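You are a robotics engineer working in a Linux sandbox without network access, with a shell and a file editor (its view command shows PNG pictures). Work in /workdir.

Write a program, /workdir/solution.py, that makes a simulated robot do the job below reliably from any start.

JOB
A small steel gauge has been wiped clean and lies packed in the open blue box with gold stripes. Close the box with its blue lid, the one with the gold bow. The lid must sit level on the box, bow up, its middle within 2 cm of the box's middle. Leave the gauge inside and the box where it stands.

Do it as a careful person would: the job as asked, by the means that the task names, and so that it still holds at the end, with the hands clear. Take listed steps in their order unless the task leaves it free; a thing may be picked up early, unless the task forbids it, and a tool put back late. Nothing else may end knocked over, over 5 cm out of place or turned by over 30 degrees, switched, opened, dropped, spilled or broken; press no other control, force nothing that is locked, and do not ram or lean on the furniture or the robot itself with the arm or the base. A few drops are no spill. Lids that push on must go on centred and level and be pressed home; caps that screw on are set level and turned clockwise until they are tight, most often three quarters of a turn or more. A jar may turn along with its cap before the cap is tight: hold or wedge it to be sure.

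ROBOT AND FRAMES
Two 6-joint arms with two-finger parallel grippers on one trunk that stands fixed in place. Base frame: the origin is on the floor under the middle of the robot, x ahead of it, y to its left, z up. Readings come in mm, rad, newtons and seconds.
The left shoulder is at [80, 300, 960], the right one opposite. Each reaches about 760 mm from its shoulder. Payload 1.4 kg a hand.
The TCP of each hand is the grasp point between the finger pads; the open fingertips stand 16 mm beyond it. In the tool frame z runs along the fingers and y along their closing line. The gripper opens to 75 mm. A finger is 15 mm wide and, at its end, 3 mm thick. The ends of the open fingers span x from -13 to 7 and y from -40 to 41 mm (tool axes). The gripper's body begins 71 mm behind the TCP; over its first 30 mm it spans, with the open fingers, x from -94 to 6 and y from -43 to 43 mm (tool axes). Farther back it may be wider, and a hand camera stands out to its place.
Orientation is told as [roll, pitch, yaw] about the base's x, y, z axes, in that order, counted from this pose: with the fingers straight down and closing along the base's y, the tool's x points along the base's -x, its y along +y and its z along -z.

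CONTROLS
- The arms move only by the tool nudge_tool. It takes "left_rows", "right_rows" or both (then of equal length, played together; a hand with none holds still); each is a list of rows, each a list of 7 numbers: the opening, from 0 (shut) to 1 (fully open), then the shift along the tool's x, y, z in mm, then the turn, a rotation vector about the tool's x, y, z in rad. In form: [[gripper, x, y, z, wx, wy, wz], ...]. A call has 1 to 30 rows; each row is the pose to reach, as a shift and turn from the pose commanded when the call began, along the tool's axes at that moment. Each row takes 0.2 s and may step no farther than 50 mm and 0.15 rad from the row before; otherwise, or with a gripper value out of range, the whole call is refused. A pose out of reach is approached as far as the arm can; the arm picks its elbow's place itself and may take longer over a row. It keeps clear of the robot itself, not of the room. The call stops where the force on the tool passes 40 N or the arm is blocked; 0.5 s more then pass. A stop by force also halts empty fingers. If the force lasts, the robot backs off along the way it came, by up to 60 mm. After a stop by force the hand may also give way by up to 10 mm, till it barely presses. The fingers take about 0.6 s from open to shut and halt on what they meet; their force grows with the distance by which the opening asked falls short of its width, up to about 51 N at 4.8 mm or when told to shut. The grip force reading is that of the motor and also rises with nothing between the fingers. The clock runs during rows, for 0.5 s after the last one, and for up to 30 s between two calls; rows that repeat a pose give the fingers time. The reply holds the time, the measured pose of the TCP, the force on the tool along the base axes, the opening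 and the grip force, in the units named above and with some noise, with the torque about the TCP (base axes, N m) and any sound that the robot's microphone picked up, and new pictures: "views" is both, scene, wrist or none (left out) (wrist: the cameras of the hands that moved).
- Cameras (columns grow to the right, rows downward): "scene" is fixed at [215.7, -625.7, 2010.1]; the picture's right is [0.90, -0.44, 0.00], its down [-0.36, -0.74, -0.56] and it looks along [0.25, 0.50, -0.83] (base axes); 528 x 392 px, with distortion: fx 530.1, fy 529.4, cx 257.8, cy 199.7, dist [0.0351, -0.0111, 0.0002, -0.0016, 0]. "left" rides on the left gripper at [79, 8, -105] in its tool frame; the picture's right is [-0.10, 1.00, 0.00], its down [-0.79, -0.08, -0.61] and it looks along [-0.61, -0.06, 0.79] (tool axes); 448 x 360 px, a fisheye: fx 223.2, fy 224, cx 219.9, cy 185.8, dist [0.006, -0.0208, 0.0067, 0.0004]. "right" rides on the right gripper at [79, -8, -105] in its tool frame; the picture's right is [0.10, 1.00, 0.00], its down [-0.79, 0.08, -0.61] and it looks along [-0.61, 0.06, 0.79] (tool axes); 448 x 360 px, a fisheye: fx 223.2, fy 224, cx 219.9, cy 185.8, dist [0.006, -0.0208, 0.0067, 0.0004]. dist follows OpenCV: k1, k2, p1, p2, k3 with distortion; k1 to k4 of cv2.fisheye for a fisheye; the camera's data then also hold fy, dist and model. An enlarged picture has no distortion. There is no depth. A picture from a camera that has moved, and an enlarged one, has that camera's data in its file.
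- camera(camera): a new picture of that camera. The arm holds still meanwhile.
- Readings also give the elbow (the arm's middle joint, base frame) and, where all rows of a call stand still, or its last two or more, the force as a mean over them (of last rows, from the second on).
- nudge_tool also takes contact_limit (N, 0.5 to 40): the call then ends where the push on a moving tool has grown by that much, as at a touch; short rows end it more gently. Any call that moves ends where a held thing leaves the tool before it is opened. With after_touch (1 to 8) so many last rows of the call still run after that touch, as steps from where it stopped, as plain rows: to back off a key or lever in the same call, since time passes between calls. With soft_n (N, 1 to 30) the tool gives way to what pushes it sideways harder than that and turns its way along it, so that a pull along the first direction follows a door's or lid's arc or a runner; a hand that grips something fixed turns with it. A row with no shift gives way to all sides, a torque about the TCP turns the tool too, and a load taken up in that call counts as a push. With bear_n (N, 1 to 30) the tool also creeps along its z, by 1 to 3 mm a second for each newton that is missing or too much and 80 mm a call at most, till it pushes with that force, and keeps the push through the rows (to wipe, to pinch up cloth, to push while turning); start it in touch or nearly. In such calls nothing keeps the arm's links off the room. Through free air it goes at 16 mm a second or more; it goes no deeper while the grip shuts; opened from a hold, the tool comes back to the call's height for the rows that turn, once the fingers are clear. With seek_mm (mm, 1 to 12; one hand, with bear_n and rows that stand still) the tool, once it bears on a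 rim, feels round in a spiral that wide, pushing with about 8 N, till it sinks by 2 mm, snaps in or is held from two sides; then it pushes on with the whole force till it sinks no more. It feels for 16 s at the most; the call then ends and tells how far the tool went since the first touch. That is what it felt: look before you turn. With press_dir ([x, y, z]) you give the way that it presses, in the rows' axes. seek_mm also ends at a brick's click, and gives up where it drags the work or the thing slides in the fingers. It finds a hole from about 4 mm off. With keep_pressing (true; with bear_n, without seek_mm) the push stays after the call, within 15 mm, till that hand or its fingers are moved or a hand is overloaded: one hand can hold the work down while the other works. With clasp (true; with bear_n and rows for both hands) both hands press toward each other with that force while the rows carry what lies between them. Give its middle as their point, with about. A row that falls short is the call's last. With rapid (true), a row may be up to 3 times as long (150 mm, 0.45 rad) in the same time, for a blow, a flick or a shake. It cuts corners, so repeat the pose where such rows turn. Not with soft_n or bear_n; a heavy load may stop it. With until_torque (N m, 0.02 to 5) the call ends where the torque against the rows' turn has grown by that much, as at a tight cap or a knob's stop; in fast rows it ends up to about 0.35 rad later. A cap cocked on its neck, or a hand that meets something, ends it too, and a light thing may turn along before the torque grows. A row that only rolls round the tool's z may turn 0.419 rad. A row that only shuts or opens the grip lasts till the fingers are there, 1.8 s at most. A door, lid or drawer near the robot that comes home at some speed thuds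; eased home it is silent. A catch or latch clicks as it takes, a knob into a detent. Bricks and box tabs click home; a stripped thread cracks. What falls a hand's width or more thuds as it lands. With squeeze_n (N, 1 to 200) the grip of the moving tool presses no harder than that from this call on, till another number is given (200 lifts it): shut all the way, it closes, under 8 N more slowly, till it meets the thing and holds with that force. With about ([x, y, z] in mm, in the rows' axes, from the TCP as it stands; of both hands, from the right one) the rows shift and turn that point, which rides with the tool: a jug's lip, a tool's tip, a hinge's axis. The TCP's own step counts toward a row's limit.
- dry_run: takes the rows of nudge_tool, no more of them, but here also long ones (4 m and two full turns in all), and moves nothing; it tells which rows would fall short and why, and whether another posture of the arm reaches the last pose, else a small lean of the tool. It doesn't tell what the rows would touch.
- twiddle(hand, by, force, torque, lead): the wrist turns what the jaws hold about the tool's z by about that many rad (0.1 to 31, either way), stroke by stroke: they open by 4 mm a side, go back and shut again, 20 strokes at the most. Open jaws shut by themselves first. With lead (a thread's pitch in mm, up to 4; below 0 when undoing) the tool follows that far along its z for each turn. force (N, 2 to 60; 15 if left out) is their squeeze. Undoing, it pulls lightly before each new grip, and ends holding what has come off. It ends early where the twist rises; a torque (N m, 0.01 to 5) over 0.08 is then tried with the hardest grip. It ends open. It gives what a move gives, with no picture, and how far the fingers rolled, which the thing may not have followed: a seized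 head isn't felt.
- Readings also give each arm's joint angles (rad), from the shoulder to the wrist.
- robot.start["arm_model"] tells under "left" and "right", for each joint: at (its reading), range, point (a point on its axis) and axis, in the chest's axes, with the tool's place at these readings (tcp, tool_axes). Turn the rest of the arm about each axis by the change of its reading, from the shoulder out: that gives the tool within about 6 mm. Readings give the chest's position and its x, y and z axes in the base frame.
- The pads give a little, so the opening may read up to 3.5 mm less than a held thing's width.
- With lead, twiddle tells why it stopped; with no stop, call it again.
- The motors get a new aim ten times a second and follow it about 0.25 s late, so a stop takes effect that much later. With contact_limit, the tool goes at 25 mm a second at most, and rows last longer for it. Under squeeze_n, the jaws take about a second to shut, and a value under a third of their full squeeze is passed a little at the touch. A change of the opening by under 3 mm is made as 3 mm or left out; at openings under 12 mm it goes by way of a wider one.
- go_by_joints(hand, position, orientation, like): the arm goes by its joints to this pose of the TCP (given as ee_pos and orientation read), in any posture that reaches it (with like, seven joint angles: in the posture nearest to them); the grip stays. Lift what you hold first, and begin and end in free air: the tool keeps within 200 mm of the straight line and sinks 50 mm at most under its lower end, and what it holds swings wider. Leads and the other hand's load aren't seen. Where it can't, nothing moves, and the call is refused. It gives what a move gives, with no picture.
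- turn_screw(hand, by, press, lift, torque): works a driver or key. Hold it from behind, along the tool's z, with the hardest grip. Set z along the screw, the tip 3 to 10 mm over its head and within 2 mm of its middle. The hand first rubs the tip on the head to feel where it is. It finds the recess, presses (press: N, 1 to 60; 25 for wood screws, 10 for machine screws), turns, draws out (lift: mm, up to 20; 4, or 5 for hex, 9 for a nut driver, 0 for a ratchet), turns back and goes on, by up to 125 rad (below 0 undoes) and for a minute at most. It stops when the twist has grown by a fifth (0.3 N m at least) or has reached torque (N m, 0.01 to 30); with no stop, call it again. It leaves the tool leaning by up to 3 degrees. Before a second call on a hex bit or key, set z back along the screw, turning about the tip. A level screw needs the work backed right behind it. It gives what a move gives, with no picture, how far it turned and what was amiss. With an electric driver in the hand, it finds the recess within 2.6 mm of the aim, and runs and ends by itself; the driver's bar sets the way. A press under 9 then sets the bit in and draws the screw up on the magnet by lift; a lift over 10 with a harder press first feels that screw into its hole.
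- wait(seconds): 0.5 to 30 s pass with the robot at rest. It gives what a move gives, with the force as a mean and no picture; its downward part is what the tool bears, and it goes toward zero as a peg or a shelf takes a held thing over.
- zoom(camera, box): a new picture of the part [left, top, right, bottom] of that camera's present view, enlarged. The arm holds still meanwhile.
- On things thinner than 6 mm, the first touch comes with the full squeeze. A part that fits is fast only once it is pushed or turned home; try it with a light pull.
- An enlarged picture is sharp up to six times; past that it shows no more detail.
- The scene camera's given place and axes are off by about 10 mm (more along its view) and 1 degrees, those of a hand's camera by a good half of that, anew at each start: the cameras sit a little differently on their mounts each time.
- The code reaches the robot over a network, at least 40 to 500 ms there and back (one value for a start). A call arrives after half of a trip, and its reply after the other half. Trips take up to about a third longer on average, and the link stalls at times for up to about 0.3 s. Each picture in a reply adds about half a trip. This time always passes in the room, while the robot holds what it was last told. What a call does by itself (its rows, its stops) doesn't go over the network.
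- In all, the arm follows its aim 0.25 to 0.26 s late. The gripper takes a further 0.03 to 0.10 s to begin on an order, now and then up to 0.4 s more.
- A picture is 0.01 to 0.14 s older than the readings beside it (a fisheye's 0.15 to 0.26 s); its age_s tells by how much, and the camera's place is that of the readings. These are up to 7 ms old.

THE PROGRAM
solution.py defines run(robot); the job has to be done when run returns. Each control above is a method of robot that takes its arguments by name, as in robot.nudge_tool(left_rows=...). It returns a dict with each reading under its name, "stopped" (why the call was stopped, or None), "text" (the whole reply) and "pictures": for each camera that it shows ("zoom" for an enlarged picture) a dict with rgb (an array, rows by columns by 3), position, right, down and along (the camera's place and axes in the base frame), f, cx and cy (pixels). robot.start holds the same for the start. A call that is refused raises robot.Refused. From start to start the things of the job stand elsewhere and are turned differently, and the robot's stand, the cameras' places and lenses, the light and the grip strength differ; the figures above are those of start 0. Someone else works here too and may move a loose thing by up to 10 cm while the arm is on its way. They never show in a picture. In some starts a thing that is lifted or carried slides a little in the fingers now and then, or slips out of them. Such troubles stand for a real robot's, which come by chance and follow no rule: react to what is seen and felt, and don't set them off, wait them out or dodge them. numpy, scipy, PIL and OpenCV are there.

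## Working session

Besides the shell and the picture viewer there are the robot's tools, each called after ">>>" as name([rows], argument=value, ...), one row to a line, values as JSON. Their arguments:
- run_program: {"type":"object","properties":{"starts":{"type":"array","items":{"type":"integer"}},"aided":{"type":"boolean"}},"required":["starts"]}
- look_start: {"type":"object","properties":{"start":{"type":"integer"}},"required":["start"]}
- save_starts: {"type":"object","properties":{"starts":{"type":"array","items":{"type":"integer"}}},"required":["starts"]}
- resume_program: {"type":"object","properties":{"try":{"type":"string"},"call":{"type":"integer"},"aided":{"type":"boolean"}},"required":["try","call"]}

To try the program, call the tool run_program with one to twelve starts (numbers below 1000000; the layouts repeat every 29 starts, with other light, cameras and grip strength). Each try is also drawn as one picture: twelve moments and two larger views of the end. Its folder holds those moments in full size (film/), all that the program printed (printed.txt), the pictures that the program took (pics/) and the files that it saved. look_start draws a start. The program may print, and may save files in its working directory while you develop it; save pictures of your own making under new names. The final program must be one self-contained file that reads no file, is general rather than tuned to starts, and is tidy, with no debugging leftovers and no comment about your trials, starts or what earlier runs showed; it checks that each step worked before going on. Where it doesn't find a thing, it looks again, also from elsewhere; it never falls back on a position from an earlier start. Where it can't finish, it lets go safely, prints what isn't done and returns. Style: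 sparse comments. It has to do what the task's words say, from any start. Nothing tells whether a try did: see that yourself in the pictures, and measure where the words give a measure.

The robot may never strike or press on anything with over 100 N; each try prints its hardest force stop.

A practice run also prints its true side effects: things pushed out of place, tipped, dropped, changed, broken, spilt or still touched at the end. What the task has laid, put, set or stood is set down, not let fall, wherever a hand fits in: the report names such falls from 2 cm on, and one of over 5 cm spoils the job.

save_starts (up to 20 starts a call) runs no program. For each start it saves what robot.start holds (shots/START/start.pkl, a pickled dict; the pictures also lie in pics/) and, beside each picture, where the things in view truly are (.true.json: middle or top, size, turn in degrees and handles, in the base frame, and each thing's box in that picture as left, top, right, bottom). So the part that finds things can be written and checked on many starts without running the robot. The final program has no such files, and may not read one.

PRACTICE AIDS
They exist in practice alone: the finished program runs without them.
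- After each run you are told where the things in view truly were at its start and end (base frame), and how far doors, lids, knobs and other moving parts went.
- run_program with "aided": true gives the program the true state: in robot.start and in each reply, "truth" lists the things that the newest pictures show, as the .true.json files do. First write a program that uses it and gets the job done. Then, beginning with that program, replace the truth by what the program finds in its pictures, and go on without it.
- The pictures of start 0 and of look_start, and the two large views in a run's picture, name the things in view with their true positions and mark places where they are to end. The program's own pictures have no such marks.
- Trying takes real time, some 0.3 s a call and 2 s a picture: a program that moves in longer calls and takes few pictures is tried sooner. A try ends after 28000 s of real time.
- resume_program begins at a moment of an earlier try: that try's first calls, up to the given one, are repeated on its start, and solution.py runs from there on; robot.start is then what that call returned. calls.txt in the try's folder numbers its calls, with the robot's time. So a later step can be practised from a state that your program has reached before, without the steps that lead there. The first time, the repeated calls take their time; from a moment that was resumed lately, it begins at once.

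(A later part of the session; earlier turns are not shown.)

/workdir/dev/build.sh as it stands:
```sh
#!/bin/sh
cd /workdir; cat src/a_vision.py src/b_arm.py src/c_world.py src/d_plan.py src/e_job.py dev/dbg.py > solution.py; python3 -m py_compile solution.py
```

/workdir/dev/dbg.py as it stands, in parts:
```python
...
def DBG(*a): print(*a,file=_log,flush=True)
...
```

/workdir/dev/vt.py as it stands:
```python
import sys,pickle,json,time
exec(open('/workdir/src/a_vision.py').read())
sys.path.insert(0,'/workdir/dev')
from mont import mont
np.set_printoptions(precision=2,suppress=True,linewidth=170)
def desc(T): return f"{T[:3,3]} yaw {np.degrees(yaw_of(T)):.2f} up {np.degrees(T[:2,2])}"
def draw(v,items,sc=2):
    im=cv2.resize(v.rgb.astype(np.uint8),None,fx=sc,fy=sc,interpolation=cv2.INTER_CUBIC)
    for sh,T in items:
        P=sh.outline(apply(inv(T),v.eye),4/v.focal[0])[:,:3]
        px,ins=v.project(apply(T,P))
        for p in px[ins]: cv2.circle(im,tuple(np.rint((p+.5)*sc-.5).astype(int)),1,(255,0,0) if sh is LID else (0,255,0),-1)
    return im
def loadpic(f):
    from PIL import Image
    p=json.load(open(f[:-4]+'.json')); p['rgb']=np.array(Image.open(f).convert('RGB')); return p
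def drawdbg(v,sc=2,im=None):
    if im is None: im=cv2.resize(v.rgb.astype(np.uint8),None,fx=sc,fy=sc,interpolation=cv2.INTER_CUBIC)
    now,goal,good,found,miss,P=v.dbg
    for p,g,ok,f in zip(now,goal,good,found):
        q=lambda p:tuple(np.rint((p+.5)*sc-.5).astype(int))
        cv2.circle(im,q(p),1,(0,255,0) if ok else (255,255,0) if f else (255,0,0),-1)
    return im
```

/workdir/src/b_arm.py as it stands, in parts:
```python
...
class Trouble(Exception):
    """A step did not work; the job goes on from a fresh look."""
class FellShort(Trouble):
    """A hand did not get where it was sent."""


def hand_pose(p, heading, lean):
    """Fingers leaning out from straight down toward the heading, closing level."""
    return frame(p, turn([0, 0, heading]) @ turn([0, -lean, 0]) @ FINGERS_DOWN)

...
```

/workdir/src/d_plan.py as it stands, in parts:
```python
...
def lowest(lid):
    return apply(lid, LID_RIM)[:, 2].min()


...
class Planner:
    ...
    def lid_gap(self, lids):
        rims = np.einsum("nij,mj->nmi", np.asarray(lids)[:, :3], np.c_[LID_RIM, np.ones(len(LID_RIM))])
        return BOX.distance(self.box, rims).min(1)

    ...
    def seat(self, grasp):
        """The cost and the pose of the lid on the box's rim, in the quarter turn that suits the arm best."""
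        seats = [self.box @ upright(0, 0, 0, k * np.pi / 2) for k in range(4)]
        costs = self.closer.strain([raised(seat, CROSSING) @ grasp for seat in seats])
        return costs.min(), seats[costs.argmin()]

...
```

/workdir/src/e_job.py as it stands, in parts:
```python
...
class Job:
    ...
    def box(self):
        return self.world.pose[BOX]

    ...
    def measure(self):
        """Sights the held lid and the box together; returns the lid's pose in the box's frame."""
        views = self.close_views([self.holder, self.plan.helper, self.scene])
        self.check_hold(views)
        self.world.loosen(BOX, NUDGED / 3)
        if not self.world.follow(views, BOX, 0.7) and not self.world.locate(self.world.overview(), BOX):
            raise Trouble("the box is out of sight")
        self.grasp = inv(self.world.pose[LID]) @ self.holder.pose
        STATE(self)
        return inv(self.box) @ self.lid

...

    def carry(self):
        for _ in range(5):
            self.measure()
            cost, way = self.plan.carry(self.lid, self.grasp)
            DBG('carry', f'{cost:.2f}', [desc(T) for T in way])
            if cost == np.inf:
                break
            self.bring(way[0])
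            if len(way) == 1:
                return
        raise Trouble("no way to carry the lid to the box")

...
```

>>> run_program(starts=[5800,5803,5806,5807,5808,5809,5811,5812,5814,5815,5816,5817])

```text
start 5800: the program ran to its end; ended at 188 s after 116 calls; force stops 0; side effects: none; picture: runs/028_start5800/film.png
truly, at the start (base frame, mm): box lid middle [612.0, -82.0, 926.0], turned -82.0 degrees; gift box middle [624.0, 150.0, 948.0], turned 90.0 degrees; lobe gauge middle [613.0, 150.0, 907.0], turned 90.0 degrees; round-nose pliers middle [748.0, 310.0, 905.0], turned -175.0 degrees; resin pendant middle [734.0, -140.0, 902.0], turned 90.0 degrees; round-nose pliers moving handle middle [770.0, 285.0, 905.0], turned to 5.0 degrees (shut 0.0, open 30.0); flat-nose pliers middle [752.0, 228.0, 905.0], turned 170.0 degrees; flat-nose pliers moving handle middle [762.0, 200.0, 905.0], turned to 5.0 degrees (shut 0.0, open 30.0); dice keyring middle [776.0, -322.0, 909.0], turned 83.0 degrees; swivel clasp middle [779.0, -384.0, 903.0], turned 84.0 degrees; resin bear keyring middle [782.0, -260.0, 915.0], turned 83.0 degrees; composing table bead cupboard door middle [474.0, 325.0, 485.0], turned to 0.0 degrees (shut 0.0, open 105.0); composing table cord cupboard door middle [474.0, -225.0, 485.0], turned to 0.0 degrees (shut 0.0, open 105.0); flower charm middle [779.0, -446.0, 904.0], turned 89.0 degrees; resin pendant middle [809.0, -140.0, 902.0], turned 90.0 degrees; star charm middle [779.0, -508.0, 904.0], turned 99.0 degrees
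truly, at the end (base frame, mm): box lid middle [624.0, -81.0, 926.0], turned -61.0 degrees; gift box middle [624.0, 150.0, 948.0], turned 90.0 degrees; resin pendant middle [734.0, -140.0, 902.0], turned 90.0 degrees; bead mat middle [824.0, 50.0, 902.0], turned 90.0 degrees; resin pendant middle [809.0, -140.0, 902.0], turned 90.0 degrees; flat-nose pliers moving handle middle [762.0, 200.0, 905.0], turned to 5.0 degrees (shut 0.0, open 30.0); flat-nose pliers middle [752.0, 228.0, 905.0], turned 170.0 degrees; resin bear keyring middle [782.0, -260.0, 915.0], turned 83.0 degrees; resin pendant middle [884.0, -140.0, 902.0], turned 90.0 degrees; round-nose pliers moving handle middle [770.0, 285.0, 905.0], turned to 5.0 degrees (shut 0.0, open 30.0); dice keyring middle [776.0, -322.0, 909.0], turned 83.0 degrees; round-nose pliers middle [748.0, 310.0, 905.0], turned -175.0 degrees; weighing dish middle [914.0, 170.0, 914.0], turned 90.0 degrees; leather fob middle [900.0, -240.0, 902.0], turned -175.0 degrees; swivel clasp middle [779.0, -384.0, 903.0], turned 84.0 degrees; leather fob middle [900.0, -295.0, 902.0], turned -173.0 degrees
truly, parts that move: round-nose pliers moving handle turns from 0 (shut) to 30 (open) degrees: 5 at the start, 5 to 5 on the way, 5 at the end; flat-nose pliers moving handle turns from 0 (shut) to 30 (open) degrees: 5 at the start, 5 to 5 on the way, 5 at the end; composing table bead cupboard door turns from 0 (shut) to 105 (open) degrees: 0 at the start, 0 to 0 on the way, 0 at the end; composing table cord cupboard door turns from 0 (shut) to 105 (open) degrees: 0 at the start, 0 to 0 on the way, 0 at the end
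Setback: the box is out of sight
Setback: the box is out of sight
Setback: the box is out of sight
Setback: the box is out of sight
Not done: the lid is not on the box.

start 5803: the program ran to its end; ended at 92 s after 62 calls; force stops 0; side effects: none; picture: runs/028_start5803/film.png
truly, at the start (base frame, mm): box lid middle [550.0, -87.0, 926.0], turned -73.0 degrees; gift box middle [610.0, 200.0, 948.0], turned 90.0 degrees; flat-nose pliers moving handle middle [748.0, 250.0, 905.0], turned to 5.0 degrees (shut 0.0, open 30.0); flat-nose pliers middle [738.0, 278.0, 905.0], turned 170.0 degrees; round-nose pliers moving handle middle [756.0, 335.0, 905.0], turned to 5.0 degrees (shut 0.0, open 30.0); round-nose pliers middle [734.0, 360.0, 905.0], turned -175.0 degrees; resin pendant middle [720.0, -90.0, 902.0], turned 90.0 degrees; swivel clasp middle [779.0, -334.0, 903.0], turned 84.0 degrees; dice keyring middle [776.0, -272.0, 909.0], turned 83.0 degrees; flower charm middle [779.0, -396.0, 904.0], turned 89.0 degrees; resin bear keyring middle [782.0, -210.0, 915.0], turned 83.0 degrees; composing table bead cupboard door middle [474.0, 375.0, 485.0], turned to 0.0 degrees (shut 0.0, open 105.0); composing table cord cupboard door middle [474.0, -175.0, 485.0], turned to 0.0 degrees (shut 0.0, open 105.0); star charm middle [779.0, -458.0, 904.0], turned 99.0 degrees
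truly, at the end (base frame, mm): box lid middle [609.0, 200.0, 997.0], turned 0.0 degrees; gift box middle [610.0, 200.0, 948.0], turned 90.0 degrees; flat-nose pliers moving handle middle [748.0, 250.0, 905.0], turned to 5.0 degrees (shut 0.0, open 30.0); flat-nose pliers middle [738.0, 278.0, 905.0], turned 170.0 degrees
truly, parts that move: flat-nose pliers moving handle turns from 0 (shut) to 30 (open) degrees: 5 at the start, 5 to 5 on the way, 5 at the end; round-nose pliers moving handle turns from 0 (shut) to 30 (open) degrees: 5 at the start, 5 to 5 on the way, 5 at the end; composing table bead cupboard door turns from 0 (shut) to 105 (open) degrees: 0 at the start, 0 to 0 on the way, 0 at the end; composing table cord cupboard door turns from 0 (shut) to 105 (open) degrees: 0 at the start, 0 to 0 on the way, 0 at the end; bead scale tare key slides from 0 (shut) to 3 (open) mm: -0 at the start, -0 to -0 on the way, -0 at the end
The box is closed.

start 5806: the program ran to its end; ended at 102 s after 58 calls; force stops 0; side effects: none; picture: runs/028_start5806/film.png
truly, at the start (base frame, mm): box lid middle [549.0, -118.0, 926.0], turned -29.0 degrees; gift box middle [555.0, 150.0, 948.0], turned 90.0 degrees; round-nose pliers middle [679.0, 310.0, 905.0], turned -175.0 degrees; round-nose pliers moving handle middle [701.0, 285.0, 905.0], turned to 5.0 degrees (shut 0.0, open 30.0); flat-nose pliers middle [683.0, 228.0, 905.0], turned 170.0 degrees; resin pendant middle [665.0, -140.0, 902.0], turned 90.0 degrees; flat-nose pliers moving handle middle [693.0, 200.0, 905.0], turned to 5.0 degrees (shut 0.0, open 30.0); dice keyring middle [776.0, -322.0, 909.0], turned 83.0 degrees; swivel clasp middle [779.0, -384.0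, 903.0], turned 84.0 degrees; resin bear keyring middle [782.0, -260.0, 915.0], turned 83.0 degrees; composing table bead cupboard door middle [474.0, 325.0, 485.0], turned to 0.0 degrees (shut 0.0, open 105.0); composing table cord cupboard door middle [474.0, -225.0, 485.0], turned to 0.0 degrees (shut 0.0, open 105.0); flower charm middle [779.0, -446.0, 904.0], turned 89.0 degrees; bead mat middle [755.0, 50.0, 902.0], turned 90.0 degrees; star charm middle [779.0, -508.0, 904.0], turned 99.0 degrees
truly, at the end (base frame, mm): box lid middle [554.0, 150.0, 997.0], turned 0.0 degrees; gift box middle [555.0, 150.0, 948.0], turned 90.0 degrees; resin pendant middle [665.0, -140.0, 902.0], turned 90.0 degrees; flat-nose pliers moving handle middle [693.0, 200.0, 905.0], turned to 5.0 degrees (shut 0.0, open 30.0); flat-nose pliers middle [683.0, 228.0, 905.0], turned 170.0 degrees; round-nose pliers moving handle middle [701.0, 285.0, 905.0], turned to 5.0 degrees (shut 0.0, open 30.0); round-nose pliers middle [679.0, 310.0, 905.0], turned -175.0 degrees; resin pendant middle [740.0, -140.0, 902.0], turned 90.0 degrees
truly, parts that move: round-nose pliers moving handle turns from 0 (shut) to 30 (open) degrees: 5 at the start, 5 to 5 on the way, 5 at the end; flat-nose pliers moving handle turns from 0 (shut) to 30 (open) degrees: 5 at the start, 5 to 5 on the way, 5 at the end; composing table bead cupboard door turns from 0 (shut) to 105 (open) degrees: 0 at the start, 0 to 0 on the way, 0 at the end; composing table cord cupboard door turns from 0 (shut) to 105 (open) degrees: 0 at the start, 0 to 0 on the way, 0 at the end
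The box is closed.

start 5807: the program ran to its end; ended at 167 s after 93 calls; force stops 0; side effects: none; picture: runs/028_start5807/film.png
truly, at the start (base frame, mm): box lid middle [608.0, -155.0, 926.0], turned -59.0 degrees; gift box middle [644.0, 150.0, 948.0], turned 90.0 degrees; round-nose pliers middle [768.0, 310.0, 905.0], turned -175.0 degrees; round-nose pliers moving handle middle [790.0, 285.0, 905.0], turned to 5.0 degrees (shut 0.0, open 30.0); resin pendant middle [754.0, -140.0, 902.0], turned 90.0 degrees; flat-nose pliers moving handle middle [782.0, 200.0, 905.0], turned to 5.0 degrees (shut 0.0, open 30.0); flat-nose pliers middle [772.0, 228.0, 905.0], turned 170.0 degrees; dice keyring middle [776.0, -322.0, 909.0], turned 83.0 degrees; resin bear keyring middle [782.0, -260.0, 915.0], turned 83.0 degrees; composing table bead cupboard door middle [474.0, 325.0, 485.0], turned to 0.0 degrees (shut 0.0, open 105.0); composing table cord cupboard door middle [474.0, -225.0, 485.0], turned to 0.0 degrees (shut 0.0, open 105.0); flower charm middle [779.0, -446.0, 904.0], turned 89.0 degrees; star charm middle [779.0, -508.0, 904.0], turned 99.0 degrees
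truly, at the end (base frame, mm): box lid middle [644.0, 149.0, 997.0], turned 0.0 degrees; gift box middle [644.0, 150.0, 948.0], turned 90.0 degrees; resin pendant middle [754.0, -140.0, 902.0], turned 90.0 degrees
truly, parts that move: round-nose pliers moving handle turns from 0 (shut) to 30 (open) degrees: 5 at the start, 5 to 5 on the way, 5 at the end; flat-nose pliers moving handle turns from 0 (shut) to 30 (open) degrees: 5 at the start, 5 to 5 on the way, 5 at the end; composing table bead cupboard door turns from 0 (shut) to 105 (open) degrees: 0 at the start, 0 to 0 on the way, 0 at the end; composing table cord cupboard door turns from 0 (shut) to 105 (open) degrees: 0 at the start, 0 to 0 on the way, 0 at the end
Setback: the lid is no longer where it was
The box is closed.

start 5808: the program ran to its end; ended at 142 s after 83 calls; force stops 0; side effects: none; picture: runs/028_start5808/film.png
truly, at the start (base frame, mm): box lid middle [534.0, -144.0, 926.0], turned -179.0 degrees; gift box middle [594.0, 150.0, 948.0], turned 90.0 degrees; lobe gauge middle [583.0, 150.0, 907.0], turned 90.0 degrees; resin pendant middle [704.0, -140.0, 902.0], turned 90.0 degrees; flat-nose pliers moving handle middle [732.0, 200.0, 905.0], turned to 5.0 degrees (shut 0.0, open 30.0); dice keyring middle [776.0, -322.0, 909.0], turned 83.0 degrees; swivel clasp middle [779.0, -384.0, 903.0], turned 84.0 degrees; resin bear keyring middle [782.0, -260.0, 915.0], turned 83.0 degrees; composing table bead cupboard door middle [474.0, 325.0, 485.0], turned to 0.0 degrees (shut 0.0, open 105.0); composing table cord cupboard door middle [474.0, -225.0, 485.0], turned to 0.0 degrees (shut 0.0, open 105.0); resin pendant middle [779.0, -140.0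, 902.0], turned 90.0 degrees; flower charm middle [779.0, -446.0, 904.0], turned 89.0 degrees; star charm middle [779.0, -508.0, 904.0], turned 99.0 degrees
truly, at the end (base frame, mm): box lid middle [594.0, 150.0, 997.0], turned -180.0 degrees; gift box middle [594.0, 150.0, 948.0], turned 90.0 degrees; resin pendant middle [704.0, -140.0, 902.0], turned 90.0 degrees; flat-nose pliers moving handle middle [732.0, 200.0, 905.0], turned to 5.0 degrees (shut 0.0, open 30.0); flat-nose pliers middle [722.0, 228.0, 905.0], turned 170.0 degrees; round-nose pliers moving handle middle [740.0, 285.0, 905.0], turned to 5.0 degrees (shut 0.0, open 30.0); round-nose pliers middle [718.0, 310.0, 905.0], turned -175.0 degrees
truly, parts that move: flat-nose pliers moving handle turns from 0 (shut) to 30 (open) degrees: 5 at the start, 5 to 5 on the way, 5 at the end; composing table bead cupboard door turns from 0 (shut) to 105 (open) degrees: 0 at the start, 0 to 0 on the way, 0 at the end; composing table cord cupboard door turns from 0 (shut) to 105 (open) degrees: 0 at the start, 0 to 0 on the way, 0 at the end; round-nose pliers moving handle turns from 0 (shut) to 30 (open) degrees: 5 at the start, 5 to 5 on the way, 5 at the end
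The box is closed.

start 5809: the program ran to its end; ended at 112 s after 57 calls; force stops 0; side effects: none; picture: runs/028_start5809/film.png
truly, at the start (base frame, mm): box lid middle [507.0, -136.0, 926.0], turned 1.0 degrees; gift box middle [503.0, 150.0, 948.0], turned 90.0 degrees; lobe gauge middle [492.0, 150.0, 907.0], turned 90.0 degrees; flat-nose pliers middle [631.0, 228.0, 905.0], turned 170.0 degrees; flat-nose pliers moving handle middle [641.0, 200.0, 905.0], turned to 5.0 degrees (shut 0.0, open 30.0); resin pendant middle [613.0, -140.0, 902.0], turned 90.0 degrees; resin pendant middle [688.0, -140.0, 902.0], turned 90.0 degrees; bead mat middle [703.0, 50.0, 902.0], turned 90.0 degrees; resin pendant middle [763.0, -140.0, 902.0], turned 90.0 degrees; dice keyring middle [776.0, -322.0, 909.0], turned 83.0 degrees; resin bear keyring middle [782.0, -260.0, 915.0], turned 83.0 degrees; composing table bead cupboard door middle [474.0, 325.0, 485.0], turned to 0.0 degrees (shut 0.0, open 105.0); composing table cord cupboard door middle [474.0, -225.0, 485.0], turned to 0.0 degrees (shut 0.0, open 105.0); weighing dish middle [793.0, 170.0, 914.0], turned 90.0 degrees
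truly, at the end (base frame, mm): box lid middle [503.0, 151.0, 997.0], turned 0.0 degrees; gift box middle [503.0, 150.0, 948.0], turned 90.0 degrees; resin pendant middle [613.0, -140.0, 902.0], turned 90.0 degrees; flat-nose pliers moving handle middle [641.0, 200.0, 905.0], turned to 5.0 degrees (shut 0.0, open 30.0); flat-nose pliers middle [631.0, 228.0, 905.0], turned 170.0 degrees; round-nose pliers moving handle middle [649.0, 285.0, 905.0], turned to 5.0 degrees (shut 0.0, open 30.0); round-nose pliers middle [627.0, 310.0, 905.0], turned -175.0 degrees; resin pendant middle [688.0, -140.0, 902.0], turned 90.0 degrees; bead mat middle [703.0, 50.0, 902.0], turned 90.0 degrees
truly, parts that move: flat-nose pliers moving handle turns from 0 (shut) to 30 (open) degrees: 5 at the start, 5 to 5 on the way, 5 at the end; composing table bead cupboard door turns from 0 (shut) to 105 (open) degrees: 0 at the start, 0 to 0 on the way, 0 at the end; composing table cord cupboard door turns from 0 (shut) to 105 (open) degrees: 0 at the start, 0 to 0 on the way, 0 at the end; round-nose pliers moving handle turns from 0 (shut) to 30 (open) degrees: 5 at the start, 5 to 5 on the way, 5 at the end
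The box is closed.

start 5811: the program ran to its end; ended at 110 s after 66 calls; force stops 0; side effects: none; picture: runs/028_start5811/film.png
truly, at the start (base frame, mm): box lid middle [526.0, -5.0, 926.0], turned 28.0 degrees; gift box middle [553.0, 200.0, 948.0], turned 90.0 degrees; lobe gauge middle [542.0, 200.0, 907.0], turned 90.0 degrees; resin pendant middle [663.0, -90.0, 902.0], turned 90.0 degrees; flat-nose pliers moving handle middle [691.0, 250.0, 905.0], turned to 5.0 degrees (shut 0.0, open 30.0); flat-nose pliers middle [681.0, 278.0, 905.0], turned 170.0 degrees; round-nose pliers moving handle middle [699.0, 335.0, 905.0], turned to 5.0 degrees (shut 0.0, open 30.0); swivel clasp middle [779.0, -334.0, 903.0], turned 84.0 degrees; round-nose pliers middle [677.0, 360.0, 905.0], turned -175.0 degrees; dice keyring middle [776.0, -272.0, 909.0], turned 83.0 degrees; resin pendant middle [738.0, -90.0, 902.0], turned 90.0 degrees; flower charm middle [779.0, -396.0, 904.0], turned 89.0 degrees; resin bear keyring middle [782.0, -210.0, 915.0], turned 83.0 degrees; star charm middle [779.0, -458.0, 904.0], turned 99.0 degrees; composing table cord cupboard door middle [474.0, -175.0, 485.0], turned to 0.0 degrees (shut 0.0, open 105.0); composing table bead cupboard door middle [474.0, 375.0, 485.0], turned to 0.0 degrees (shut 0.0, open 105.0)
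truly, at the end (base frame, mm): box lid middle [552.0, 200.0, 997.0], turned 0.0 degrees; gift box middle [552.0, 200.0, 948.0], turned 90.0 degrees; flat-nose pliers moving handle middle [691.0, 250.0, 905.0], turned to 5.0 degrees (shut 0.0, open 30.0); flat-nose pliers middle [681.0, 278.0, 905.0], turned 170.0 degrees; round-nose pliers moving handle middle [699.0, 335.0, 905.0], turned to 5.0 degrees (shut 0.0, open 30.0); resin pendant middle [663.0, -90.0, 902.0], turned 90.0 degrees; round-nose pliers middle [677.0, 360.0, 905.0], turned -175.0 degrees
truly, parts that move: flat-nose pliers moving handle turns from 0 (shut) to 30 (open) degrees: 5 at the start, 5 to 5 on the way, 5 at the end; round-nose pliers moving handle turns from 0 (shut) to 30 (open) degrees: 5 at the start, 5 to 5 on the way, 5 at the end; composing table cord cupboard door turns from 0 (shut) to 105 (open) degrees: 0 at the start, 0 to 0 on the way, 0 at the end; composing table bead cupboard door turns from 0 (shut) to 105 (open) degrees: 0 at the start, 0 to 0 on the way, 0 at the end; bead scale tare key slides from 0 (shut) to 3 (open) mm: -0 at the start, -0 to -0 on the way, -0 at the end
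The box is closed.

start 5812: the program ran to its end; ended at 133 s after 85 calls; force stops 0; side effects: none; picture: runs/028_start5812/film.png
truly, at the start (base frame, mm): box lid middle [528.0, -163.0, 926.0], turned 171.0 degrees; gift box middle [549.0, 100.0, 948.0], turned 90.0 degrees; lobe gauge middle [538.0, 100.0, 907.0], turned 90.0 degrees; resin pendant middle [659.0, -190.0, 902.0], turned 90.0 degrees; flat-nose pliers moving handle middle [687.0, 150.0, 905.0], turned to 5.0 degrees (shut 0.0, open 30.0); resin pendant middle [734.0, -190.0, 902.0], turned 90.0 degrees; resin bear keyring middle [782.0, -310.0, 915.0], turned 83.0 degrees; dice keyring middle [776.0, -372.0, 909.0], turned 83.0 degrees; composing table cord cupboard door middle [474.0, -275.0, 485.0], turned to 0.0 degrees (shut 0.0, open 105.0); composing table bead cupboard door middle [474.0, 275.0, 485.0], turned to 0.0 degrees (shut 0.0, open 105.0); swivel clasp middle [779.0, -434.0, 903.0], turned 84.0 degrees; resin pendant middle [809.0, -190.0, 902.0], turned 90.0 degrees; flower charm middle [779.0, -496.0, 904.0], turned 89.0 degrees
truly, at the end (base frame, mm): box lid middle [549.0, 101.0, 997.0], turned 180.0 degrees; gift box middle [549.0, 100.0, 948.0], turned 90.0 degrees; resin pendant middle [659.0, -190.0, 902.0], turned 90.0 degrees; round-nose pliers middle [673.0, 260.0, 905.0], turned -175.0 degrees; round-nose pliers moving handle middle [695.0, 235.0, 905.0], turned to 5.0 degrees (shut 0.0, open 30.0); flat-nose pliers middle [677.0, 178.0, 905.0], turned 170.0 degrees; flat-nose pliers moving handle middle [687.0, 150.0, 905.0], turned to 5.0 degrees (shut 0.0, open 30.0); resin pendant middle [734.0, -190.0, 902.0], turned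 90.0 degrees
truly, parts that move: flat-nose pliers moving handle turns from 0 (shut) to 30 (open) degrees: 5 at the start, 5 to 5 on the way, 5 at the end; composing table cord cupboard door turns from 0 (shut) to 105 (open) degrees: 0 at the start, 0 to 0 on the way, 0 at the end; composing table bead cupboard door turns from 0 (shut) to 105 (open) degrees: 0 at the start, 0 to 0 on the way, 0 at the end; round-nose pliers moving handle turns from 0 (shut) to 30 (open) degrees: 5 at the start, 5 to 5 on the way, 5 at the end
The box is closed.

start 5814: the program ran to its end; ended at 122 s after 78 calls; force stops 0; side effects: none; picture: runs/028_start5814/film.png
truly, at the start (base frame, mm): box lid middle [576.0, -24.0, 926.0], turned 58.0 degrees; gift box middle [598.0, 200.0, 948.0], turned 90.0 degrees; lobe gauge middle [587.0, 200.0, 907.0], turned 90.0 degrees; flat-nose pliers moving handle middle [736.0, 250.0, 905.0], turned to 5.0 degrees (shut 0.0, open 30.0); flat-nose pliers middle [726.0, 278.0, 905.0], turned 170.0 degrees; round-nose pliers moving handle middle [744.0, 335.0, 905.0], turned to 5.0 degrees (shut 0.0, open 30.0); round-nose pliers middle [722.0, 360.0, 905.0], turned -175.0 degrees; resin pendant middle [708.0, -90.0, 902.0], turned 90.0 degrees; composing table bead cupboard door middle [524.0, 375.0, 485.0], turned to 0.0 degrees (shut 0.0, open 105.0); composing table cord cupboard door middle [524.0, -175.0, 485.0], turned to 0.0 degrees (shut 0.0, open 105.0); resin pendant middle [783.0, -90.0, 902.0], turned 90.0 degrees; swivel clasp middle [829.0, -334.0, 903.0], turned 84.0 degrees; bead mat middle [798.0, 100.0, 902.0], turned 90.0 degrees
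truly, at the end (base frame, mm): box lid middle [599.0, 200.0, 997.0], turned 0.0 degrees; gift box middle [598.0, 200.0, 948.0], turned 90.0 degrees; flat-nose pliers moving handle middle [736.0, 250.0, 905.0], turned to 5.0 degrees (shut 0.0, open 30.0); flat-nose pliers middle [726.0, 278.0, 905.0], turned 170.0 degrees; resin pendant middle [708.0, -90.0, 902.0], turned 90.0 degrees; round-nose pliers moving handle middle [744.0, 335.0, 905.0], turned to 5.0 degrees (shut 0.0, open 30.0); round-nose pliers middle [722.0, 360.0, 905.0], turned -175.0 degrees
truly, parts that move: flat-nose pliers moving handle turns from 0 (shut) to 30 (open) degrees: 5 at the start, 5 to 5 on the way, 5 at the end; round-nose pliers moving handle turns from 0 (shut) to 30 (open) degrees: 5 at the start, 5 to 5 on the way, 5 at the end; composing table bead cupboard door turns from 0 (shut) to 105 (open) degrees: 0 at the start, 0 to 0 on the way, 0 at the end; composing table cord cupboard door turns from 0 (shut) to 105 (open) degrees: 0 at the start, 0 to 0 on the way, 0 at the end; bead scale tare key slides from 0 (shut) to 3 (open) mm: -0 at the start, -0 to -0 on the way, -0 at the end
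The box is closed.

start 5815: the program ran to its end; ended at 150 s after 66 calls; force stops 0; side effects: none; picture: runs/028_start5815/film.png
truly, at the start (base frame, mm): box lid middle [530.0, 30.0, 926.0], turned -176.0 degrees; gift box middle [527.0, 200.0, 948.0], turned 90.0 degrees; lobe gauge middle [516.0, 200.0, 907.0], turned 90.0 degrees; resin pendant middle [637.0, -90.0, 902.0], turned 90.0 degrees; flat-nose pliers moving handle middle [665.0, 250.0, 905.0], turned to 5.0 degrees (shut 0.0, open 30.0); flat-nose pliers middle [655.0, 278.0, 905.0], turned 170.0 degrees; resin pendant middle [712.0, -90.0, 902.0], turned 90.0 degrees; swivel clasp middle [779.0, -334.0, 903.0], turned 84.0 degrees; dice keyring middle [776.0, -272.0, 909.0], turned 83.0 degrees; flower charm middle [779.0, -396.0, 904.0], turned 89.0 degrees; resin bear keyring middle [782.0, -210.0, 915.0], turned 83.0 degrees; star charm middle [779.0, -458.0, 904.0], turned 99.0 degrees; composing table cord cupboard door middle [474.0, -175.0, 485.0], turned to 0.0 degrees (shut 0.0, open 105.0); composing table bead cupboard door middle [474.0, 375.0, 485.0], turned to 0.0 degrees (shut 0.0, open 105.0); resin pendant middle [787.0, -90.0, 902.0], turned 90.0 degrees; heart charm middle [779.0, -520.0, 904.0], turned 100.0 degrees
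truly, at the end (base frame, mm): box lid middle [524.0, 199.0, 997.0], turned 180.0 degrees; gift box middle [526.0, 199.0, 948.0], turned 90.0 degrees; flat-nose pliers moving handle middle [665.0, 250.0, 905.0], turned to 5.0 degrees (shut 0.0, open 30.0); flat-nose pliers middle [655.0, 278.0, 905.0], turned 170.0 degrees; resin pendant middle [637.0, -90.0, 902.0], turned 90.0 degrees; round-nose pliers moving handle middle [673.0, 335.0, 905.0], turned to 5.0 degrees (shut 0.0, open 30.0); round-nose pliers middle [651.0, 360.0, 905.0], turned -175.0 degrees; resin pendant middle [712.0, -90.0, 902.0], turned 90.0 degrees; bead mat middle [727.0, 100.0, 902.0], turned 90.0 degrees
truly, parts that move: flat-nose pliers moving handle turns from 0 (shut) to 30 (open) degrees: 5 at the start, 5 to 5 on the way, 5 at the end; composing table cord cupboard door turns from 0 (shut) to 105 (open) degrees: 0 at the start, 0 to 0 on the way, 0 at the end; composing table bead cupboard door turns from 0 (shut) to 105 (open) degrees: 0 at the start, 0 to 0 on the way, 0 at the end; round-nose pliers moving handle turns from 0 (shut) to 30 (open) degrees: 5 at the start, 5 to 5 on the way, 5 at the end
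The box is closed.

start 5816: the program ran to its end; ended at 262 s after 136 calls; force stops 0; side effects: none; picture: runs/028_start5816/film.png
truly, at the start (base frame, mm): box lid middle [568.0, -37.0, 926.0], turned 42.0 degrees; gift box middle [577.0, 200.0, 948.0], turned 90.0 degrees; lobe gauge middle [566.0, 200.0, 907.0], turned 90.0 degrees; flat-nose pliers moving handle middle [715.0, 250.0, 905.0], turned to 5.0 degrees (shut 0.0, open 30.0); flat-nose pliers middle [705.0, 278.0, 905.0], turned 170.0 degrees; round-nose pliers moving handle middle [723.0, 335.0, 905.0], turned to 5.0 degrees (shut 0.0, open 30.0); round-nose pliers middle [701.0, 360.0, 905.0], turned -175.0 degrees; resin pendant middle [687.0, -90.0, 902.0], turned 90.0 degrees; swivel clasp middle [779.0, -334.0, 903.0], turned 84.0 degrees; dice keyring middle [776.0, -272.0, 909.0], turned 83.0 degrees; flower charm middle [779.0, -396.0, 904.0], turned 89.0 degrees; resin bear keyring middle [782.0, -210.0, 915.0], turned 83.0 degrees; composing table bead cupboard door middle [474.0, 375.0, 485.0], turned to 0.0 degrees (shut 0.0, open 105.0); resin pendant middle [762.0, -90.0, 902.0], turned 90.0 degrees; composing table cord cupboard door middle [474.0, -175.0, 485.0], turned to 0.0 degrees (shut 0.0, open 105.0); star charm middle [779.0, -458.0, 904.0], turned 99.0 degrees
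truly, at the end (base frame, mm): box lid middle [573.0, 201.0, 997.0], turned 0.0 degrees; gift box middle [574.0, 201.0, 948.0], turned 90.0 degrees; resin pendant middle [687.0, -90.0, 902.0], turned 90.0 degrees; flat-nose pliers moving handle middle [715.0, 250.0, 905.0], turned to 5.0 degrees (shut 0.0, open 30.0); flat-nose pliers middle [705.0, 278.0, 905.0], turned 170.0 degrees; round-nose pliers moving handle middle [723.0, 335.0, 905.0], turned to 5.0 degrees (shut 0.0, open 30.0)
truly, parts that move: flat-nose pliers moving handle turns from 0 (shut) to 30 (open) degrees: 5 at the start, 5 to 5 on the way, 5 at the end; round-nose pliers moving handle turns from 0 (shut) to 30 (open) degrees: 5 at the start, 5 to 5 on the way, 5 at the end; composing table bead cupboard door turns from 0 (shut) to 105 (open) degrees: 0 at the start, 0 to 0 on the way, 0 at the end; composing table cord cupboard door turns from 0 (shut) to 105 (open) degrees: 0 at the start, 0 to 0 on the way, 0 at the end; bead scale tare key slides from 0 (shut) to 3 (open) mm: -0 at the start, -0 to -0 on the way, -0 at the end
Setback: no way to carry the lid to the box
The box is closed.

start 5817: the program ran to its end; ended at 153 s after 93 calls; force stops 0; side effects: none; picture: runs/028_start5817/film.png
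truly, at the start (base frame, mm): box lid middle [550.0, -193.0, 926.0], turned -165.0 degrees; gift box middle [613.0, 150.0, 948.0], turned 90.0 degrees; lobe gauge middle [602.0, 150.0, 907.0], turned 90.0 degrees; round-nose pliers middle [737.0, 310.0, 905.0], turned -175.0 degrees; round-nose pliers moving handle middle [759.0, 285.0, 905.0], turned to 5.0 degrees (shut 0.0, open 30.0); resin pendant middle [723.0, -140.0, 902.0], turned 90.0 degrees; flat-nose pliers middle [741.0, 228.0, 905.0], turned 170.0 degrees; flat-nose pliers moving handle middle [751.0, 200.0, 905.0], turned to 5.0 degrees (shut 0.0, open 30.0); dice keyring middle [776.0, -322.0, 909.0], turned 83.0 degrees; swivel clasp middle [779.0, -384.0, 903.0], turned 84.0 degrees; resin bear keyring middle [782.0, -260.0, 915.0], turned 83.0 degrees; composing table bead cupboard door middle [474.0, 325.0, 485.0], turned to 0.0 degrees (shut 0.0, open 105.0); composing table cord cupboard door middle [474.0, -225.0, 485.0], turned to 0.0 degrees (shut 0.0, open 105.0); flower charm middle [779.0, -446.0, 904.0], turned 89.0 degrees; resin pendant middle [798.0, -140.0, 902.0], turned 90.0 degrees; star charm middle [779.0, -508.0, 904.0], turned 99.0 degrees
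truly, at the end (base frame, mm): box lid middle [612.0, 150.0, 997.0], turned 179.0 degrees; gift box middle [613.0, 150.0, 948.0], turned 90.0 degrees; resin pendant middle [723.0, -140.0, 902.0], turned 90.0 degrees; flat-nose pliers moving handle middle [751.0, 200.0, 905.0], turned to 5.0 degrees (shut 0.0, open 30.0); flat-nose pliers middle [741.0, 228.0, 905.0], turned 170.0 degrees; round-nose pliers moving handle middle [759.0, 285.0, 905.0], turned to 5.0 degrees (shut 0.0, open 30.0); round-nose pliers middle [737.0, 310.0, 905.0], turned -175.0 degrees
truly, parts that move: round-nose pliers moving handle turns from 0 (shut) to 30 (open) degrees: 5 at the start, 5 to 5 on the way, 5 at the end; flat-nose pliers moving handle turns from 0 (shut) to 30 (open) degrees: 5 at the start, 5 to 5 on the way, 5 at the end; composing table bead cupboard door turns from 0 (shut) to 105 (open) degrees: 0 at the start, 0 to 0 on the way, 0 at the end; composing table cord cupboard door turns from 0 (shut) to 105 (open) degrees: 0 at the start, 0 to 0 on the way, 0 at the end; bead scale tare key slides from 0 (shut) to 3 (open) mm: -0 at the start, -0 to -0 on the way, -0 at the end
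Setback: the lid is no longer where it was
The box is closed.
```

View /workdir/runs/028_start5800/film.png

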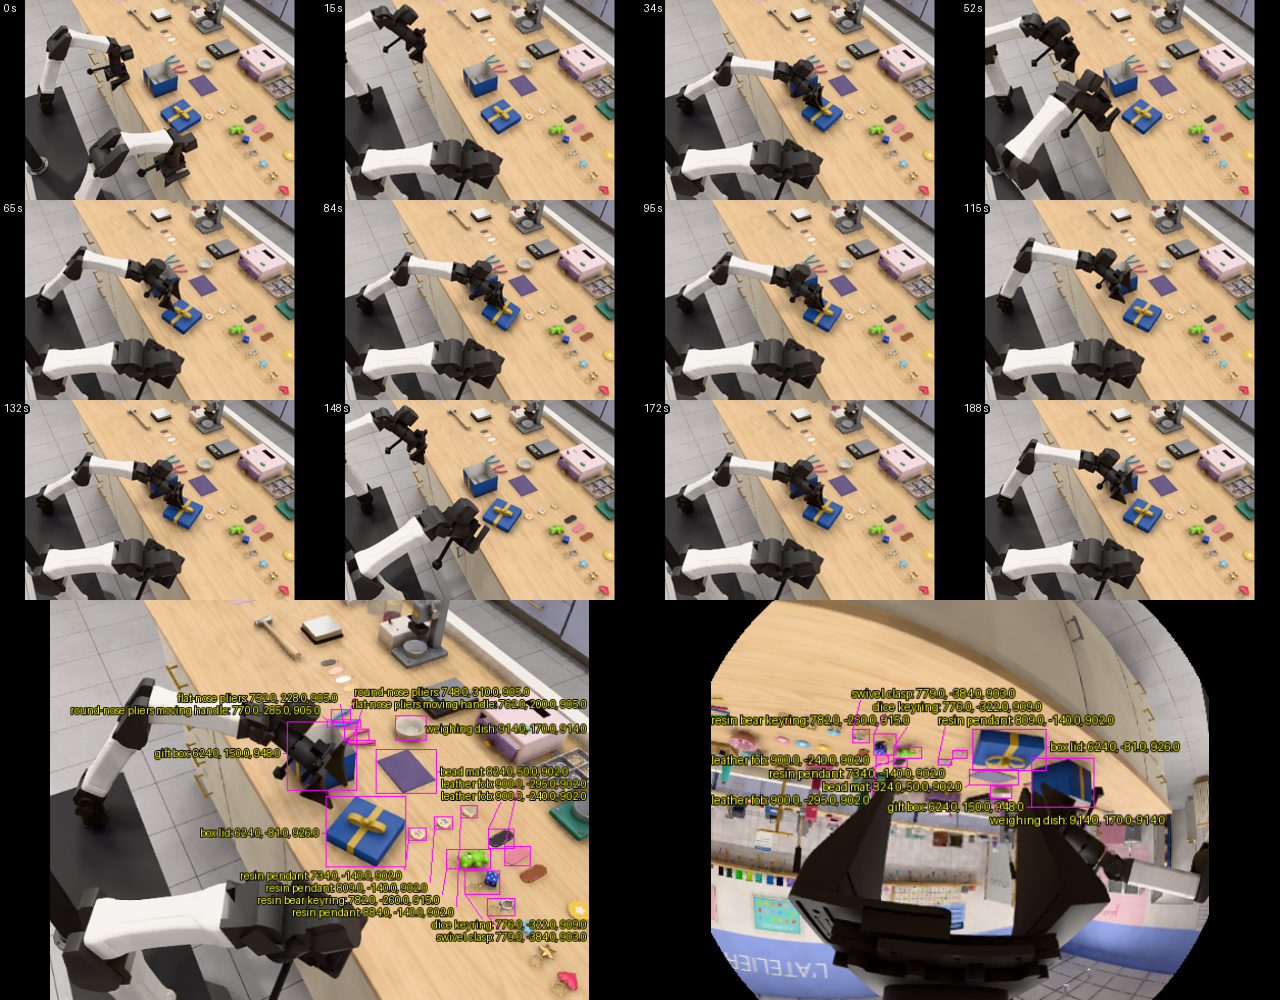

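```bash
cd /workdir; head -48 runs/028_start5800/calls.txt | tr '\n' ';'; ls runs/028_start5800/pics | grep png | tr '\n' ' '
```

```text
1 3.1 s nudge_tool;2 6.3 s nudge_tool;3 6.5 s camera;4 6.8 s camera;5 7.1 s camera;6 15.5 s nudge_tool;7 19.4 s nudge_tool;8 19.6 s camera;9 22.1 s nudge_tool;10 23.2 s nudge_tool;11 23.4 s camera;12 25.4 s nudge_tool;13 25.6 s camera;14 28.9 s nudge_tool;15 29.1 s camera;16 30.8 s nudge_tool;17 31.0 s camera;18 31.4 s camera;19 31.7 s zoom;20 32.0 s zoom;21 34.4 s camera;22 34.7 s camera;23 35.0 s camera;24 40.0 s nudge_tool;25 41.1 s nudge_tool;26 42.6 s nudge_tool;27 44.1 s nudge_tool;28 46.6 s nudge_tool;29 49.8 s nudge_tool;30 51.9 s nudge_tool;31 52.1 s camera;32 52.4 s camera;33 52.7 s camera;34 59.2 s nudge_tool;35 62.6 s nudge_tool;36 62.8 s camera;37 65.5 s nudge_tool;38 66.8 s nudge_tool;39 67.1 s camera;40 69.2 s nudge_tool;41 69.4 s camera;42 72.7 s nudge_tool;43 72.9 s camera;44 74.7 s nudge_tool;45 76.6 s nudge_tool;46 76.8 s camera;47 77.5 s zoom;48 77.8 s camera;000_left.png 000_right.png 000_scene.png 004_scene.png 005_left.png 006_right.png 010_left.png 014_left.png 016_left.png 019_left.png 021_left.png 022_left.png 023_zoom.png 024_zoom.png 025_scene.png 026_left.png 027_right.png 038_scene.png 039_left.png 040_right.png 044_left.png 048_left.png 050_left.png 053_left.png 056_left.png 057_zoom.png 058_left.png 060_zoom.png 061_left.png 062_zoom.png 063_zoom.png 064_scene.png 065_left.png 066_right.png 078_scene.png 079_left.png 080_right.png 083_left.png 086_left.png 089_left.png 091_left.png 095_left.png 096_left.png 097_zoom.png 098_zoom.png 099_scene.png 100_left.png 101_right.png 110_scene.png 111_left.png 112_right.png 116_left.png 119_left.png 122_left.png 124_left.png 128_left.png 129_left.png 130_zoom.png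 131_zoom.png 132_scene.png 133_left.png 134_right.png 
```

View /workdir/runs/028_start5816/film.png

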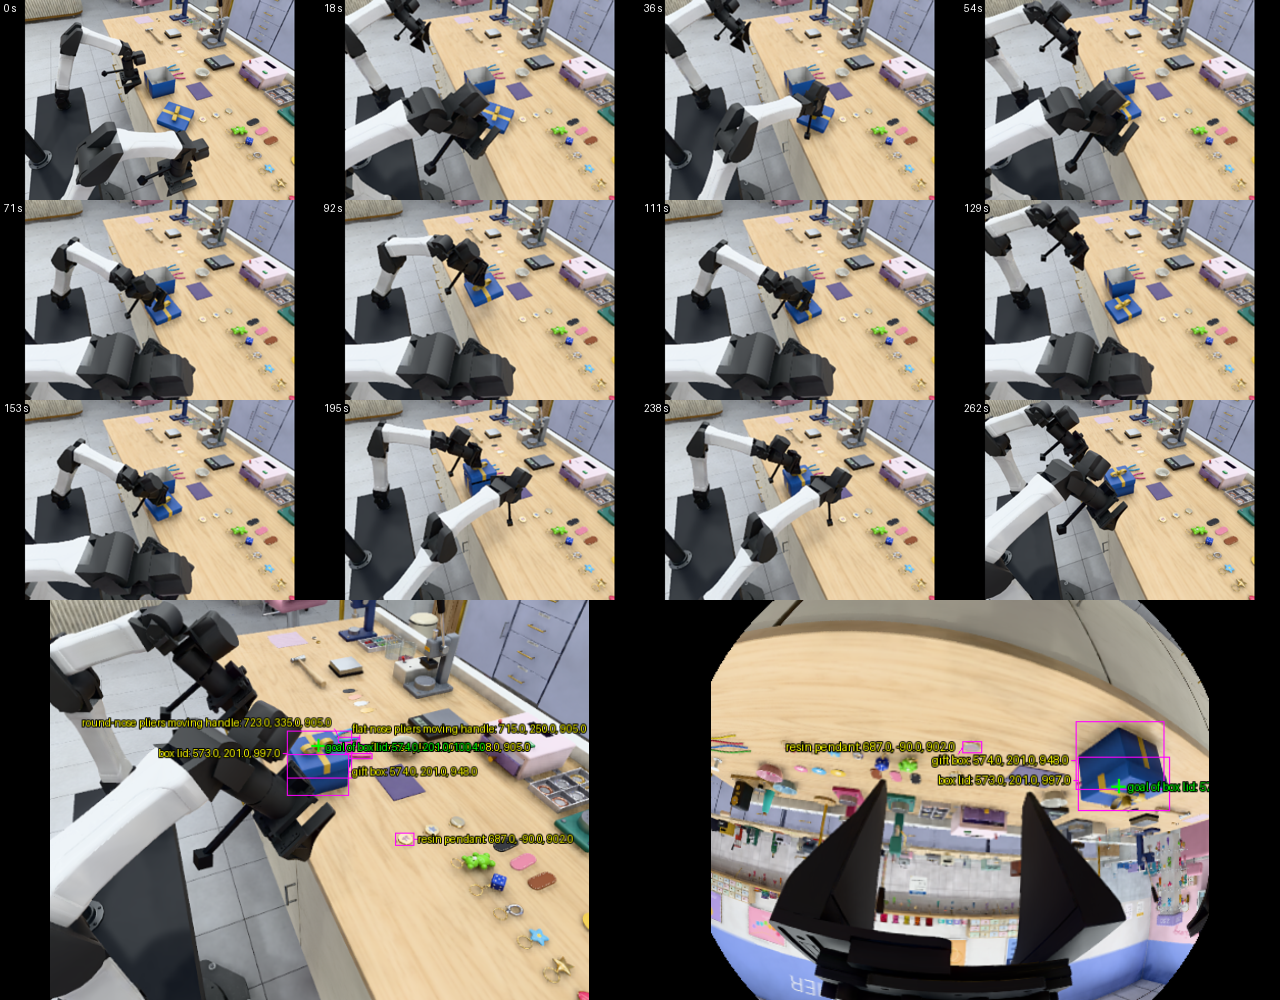

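```bash
cd /workdir; cat runs/028_start5816/calls.txt | sed 's/ s nudge_tool/n/;s/ s camera/c/;s/ s zoom/z/' | tr '\n' ';'; echo; cat runs/028_start5815/calls.txt | sed 's/ s nudge_tool/n/;s/ s camera/c/;s/ s zoom/z/' | tr '\n' ';'; cat dev/rp.py dev/rq.py | head -60
```

```text
1 3.2n;2 6.7n;3 7.1c;4 7.7c;5 8.2c;6 17.6n;7 20.8n;8 21.2c;9 24.0n;10 25.5n;11 26.8n;12 27.2c;13 29.5n;14 29.8c;15 33.4n;16 33.9c;17 35.8n;18 37.4n;19 37.7c;20 40.5n;21 40.9c;22 43.3n;23 44.8n;24 46.5n;25 49.4n;26 51.3n;27 54.3n;28 54.7c;29 55.3c;30 56.0c;31 63.8n;32 67.3n;33 67.8c;34 70.8n;35 72.3n;36 72.7c;37 75.1n;38 76.5n;39 76.9c;40 80.5n;41 80.9c;42 82.9n;43 84.6n;44 84.9c;45 85.6c;46 86.3z;47 86.9z;48 92.3n;49 93.8n;50 94.3c;51 94.9z;52 95.5z;53 99.6n;54 103.2n;55 104.9n;56 106.3n;57 108.3n;58 109.8n;59 111.5n;60 114.4n;61 117.0n;62 119.3n;63 119.8c;64 120.4c;65 121.0c;66 128.8n;67 131.8n;68 132.1c;69 134.9n;70 136.2n;71 137.5n;72 138.0c;73 140.2n;74 141.5n;75 141.9c;76 145.4n;77 145.8c;78 147.9n;79 149.4n;80 150.8n;81 151.2c;82 152.3c;83 152.9z;84 153.4z;85 159.2n;86 159.6c;87 160.2z;88 160.9z;89 166.9n;90 171.6n;91 172.0c;92 172.6z;93 173.2z;94 179.9n;95 180.3c;96 180.9z;97 181.6z;98 187.5n;99 187.9c;100 188.5z;101 189.0z;102 194.9n;103 195.3c;104 195.9z;105 196.5z;106 201.8n;107 202.3c;108 202.9z;109 203.5z;110 209.5n;111 209.9c;112 210.5z;113 211.2z;114 217.4n;115 217.9c;116 218.5z;117 219.1z;118 224.7n;119 225.1c;120 225.9z;121 226.4z;122 232.0n;123 232.4c;124 233.1z;125 233.7z;126 237.7n;127 239.4n;128 242.2n;129 242.6z;130 243.3z;131 244.0z;132 256.4n;133 260.1n;134 260.6c;135 261.2c;136 261.8c;
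1 3.3n;2 6.8n;3 7.3c;4 8.1c;5 8.9c;6 23.8n;7 27.6n;8 28.2c;9 31.1n;10 32.8n;11 33.4c;12 35.7n;13 37.2n;14 37.8c;15 42.3n;16 42.8c;17 45.5n;18 47.2n;19 47.7c;20 48.6c;21 49.4z;22 50.2z;23 55.6n;24 57.1n;25 57.6c;26 58.5z;27 59.3z;28 62.2c;29 62.9c;30 63.7c;31 68.7n;32 73.7n;33 74.3c;34 75.1z;35 75.9z;36 83.4n;37 83.9c;38 84.7z;39 85.5z;40 92.0n;41 92.7c;42 93.5z;43 94.3z;44 100.2n;45 100.7c;46 101.6z;47 102.5z;48 108.6n;49 109.1c;50 110.1z;51 110.9z;52 117.3n;53 117.9c;54 118.8z;55 119.8z;56 123.9n;57 126.3n;58 129.2n;59 129.7z;60 130.5z;61 131.3z;62 143.3n;63 146.8n;64 147.4c;65 148.3c;66 149.0c;from vt import *
def load(run):
    out=[]; f=open(f'/workdir/runs/{run}/rec.pkl','rb')
    while True:
        try: out.append(pickle.load(f))
        except EOFError: return out
def args(r):
    v=View(r['pic'],r['pose']); sh=BOX if r['box'] else LID
    return v,sh,r['guess'],r['doubt'],[(BOX if b else LID,T) for b,T in r['others']]
DEG=np.array([1,1,1,57.3,57.3,57.3])
def show(r,sc=1.5):
    v,sh,g,d,o=args(r); fs=list(v.track(sh,g,d,o)); f=max(zip(fs,(0,.03,.06)),key=lambda f:f[0].support-f[1])[0]
    try:
        v.fit(sh,f.pose,d,o,2.0); im=drawdbg(v,sc)
    except AttributeError: im=draw(v,[(sh,g)],sc)
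    cv2.putText(im,f"#{r['n']} {'box' if r['box'] else 'lid'} {f.support:.2f}",(5,20),0,.6,(255,0,255),2)
    print(r['n'],'box' if r['box'] else 'lid',[round(x.support,2) for x in fs],between(g,f.pose)*DEG,np.sqrt(np.diag(f.cov))*DEG)
    return im
if __name__=='__main__':
    ims=[]
    for a in sys.argv[1:]:
        if '_' in a: R=load(a)
        else: ims.append(show(R[int(a)]))
    mont(ims,'/workdir/dev/m.png',min(3,len(ims)),1 if len(ims)<3 else .85)
# replay the tracks of a run without pictures: rq.py run first last [filter]
from rp import *
R=load(sys.argv[1])
for r in R[int(sys.argv[2]):int(sys.argv[3])]:
    v,sh,g,d,o=args(r); kind=('fish' if v.fisheye else 'zoom' if v.size[0]<500 else 'scene')+('box' if r['box'] else 'lid')
    if len(sys.argv)>4 and kind not in sys.argv[4:]: continue
    fs=list(v.track(sh,g,d,o)); f=max(zip(fs,(0,.03,.06)),key=lambda f:f[0].support-f[1])[0]
    C=inv(f.pose)@v.pose
    print(r['n'],kind,np.array([x.support for x in fs]),'cam',C[:3,3],Rotation.from_matrix(C[:3,:3]@np.array([[0,1,0],[0,0,1],[1,0,0.]])).as_euler('ZYX',degrees=True),np.sqrt(np.diag(f.cov))*DEG)
```

```bash
cd /workdir; python3 - <<'P'
def sub(path, old, new):
    s=open(path).read(); assert s.count(old)==1,(path,old,s.count(old)); open(path,'w').write(s.replace(old,new))
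sub('src/b_arm.py','''    """A hand did not get where it was sent."""
''','''    """A hand did not get where it was sent."""


class BoxHidden(Trouble):
    """No camera shows enough of the box."""
''')
sub('src/e_job.py','''            raise Trouble("the box is out of sight")
''','''            DBG('  box hidden')
            raise BoxHidden("the box is out of sight")
''')
sub('src/e_job.py','''    def carry(self):
        for _ in range(5):
            self.measure()
''','''    def carry(self):
        """Brings the lid over the box, high enough to clear it even while the arm hides it."""
        for _ in range(5):
            with suppress(BoxHidden):
                self.measure()
''')
sub('src/e_job.py','''            if cost == np.inf:
                break
''','''            DBG('  seat', self.plan.seat(self.grasp)[0], 'lowest', lowest(self.lid) - self.box[2, 3], 'gap', self.plan.lid_gap([self.lid]))
            if cost == np.inf:
                break
''')
P
sh dev/build.sh
```

```text
(no output)
```

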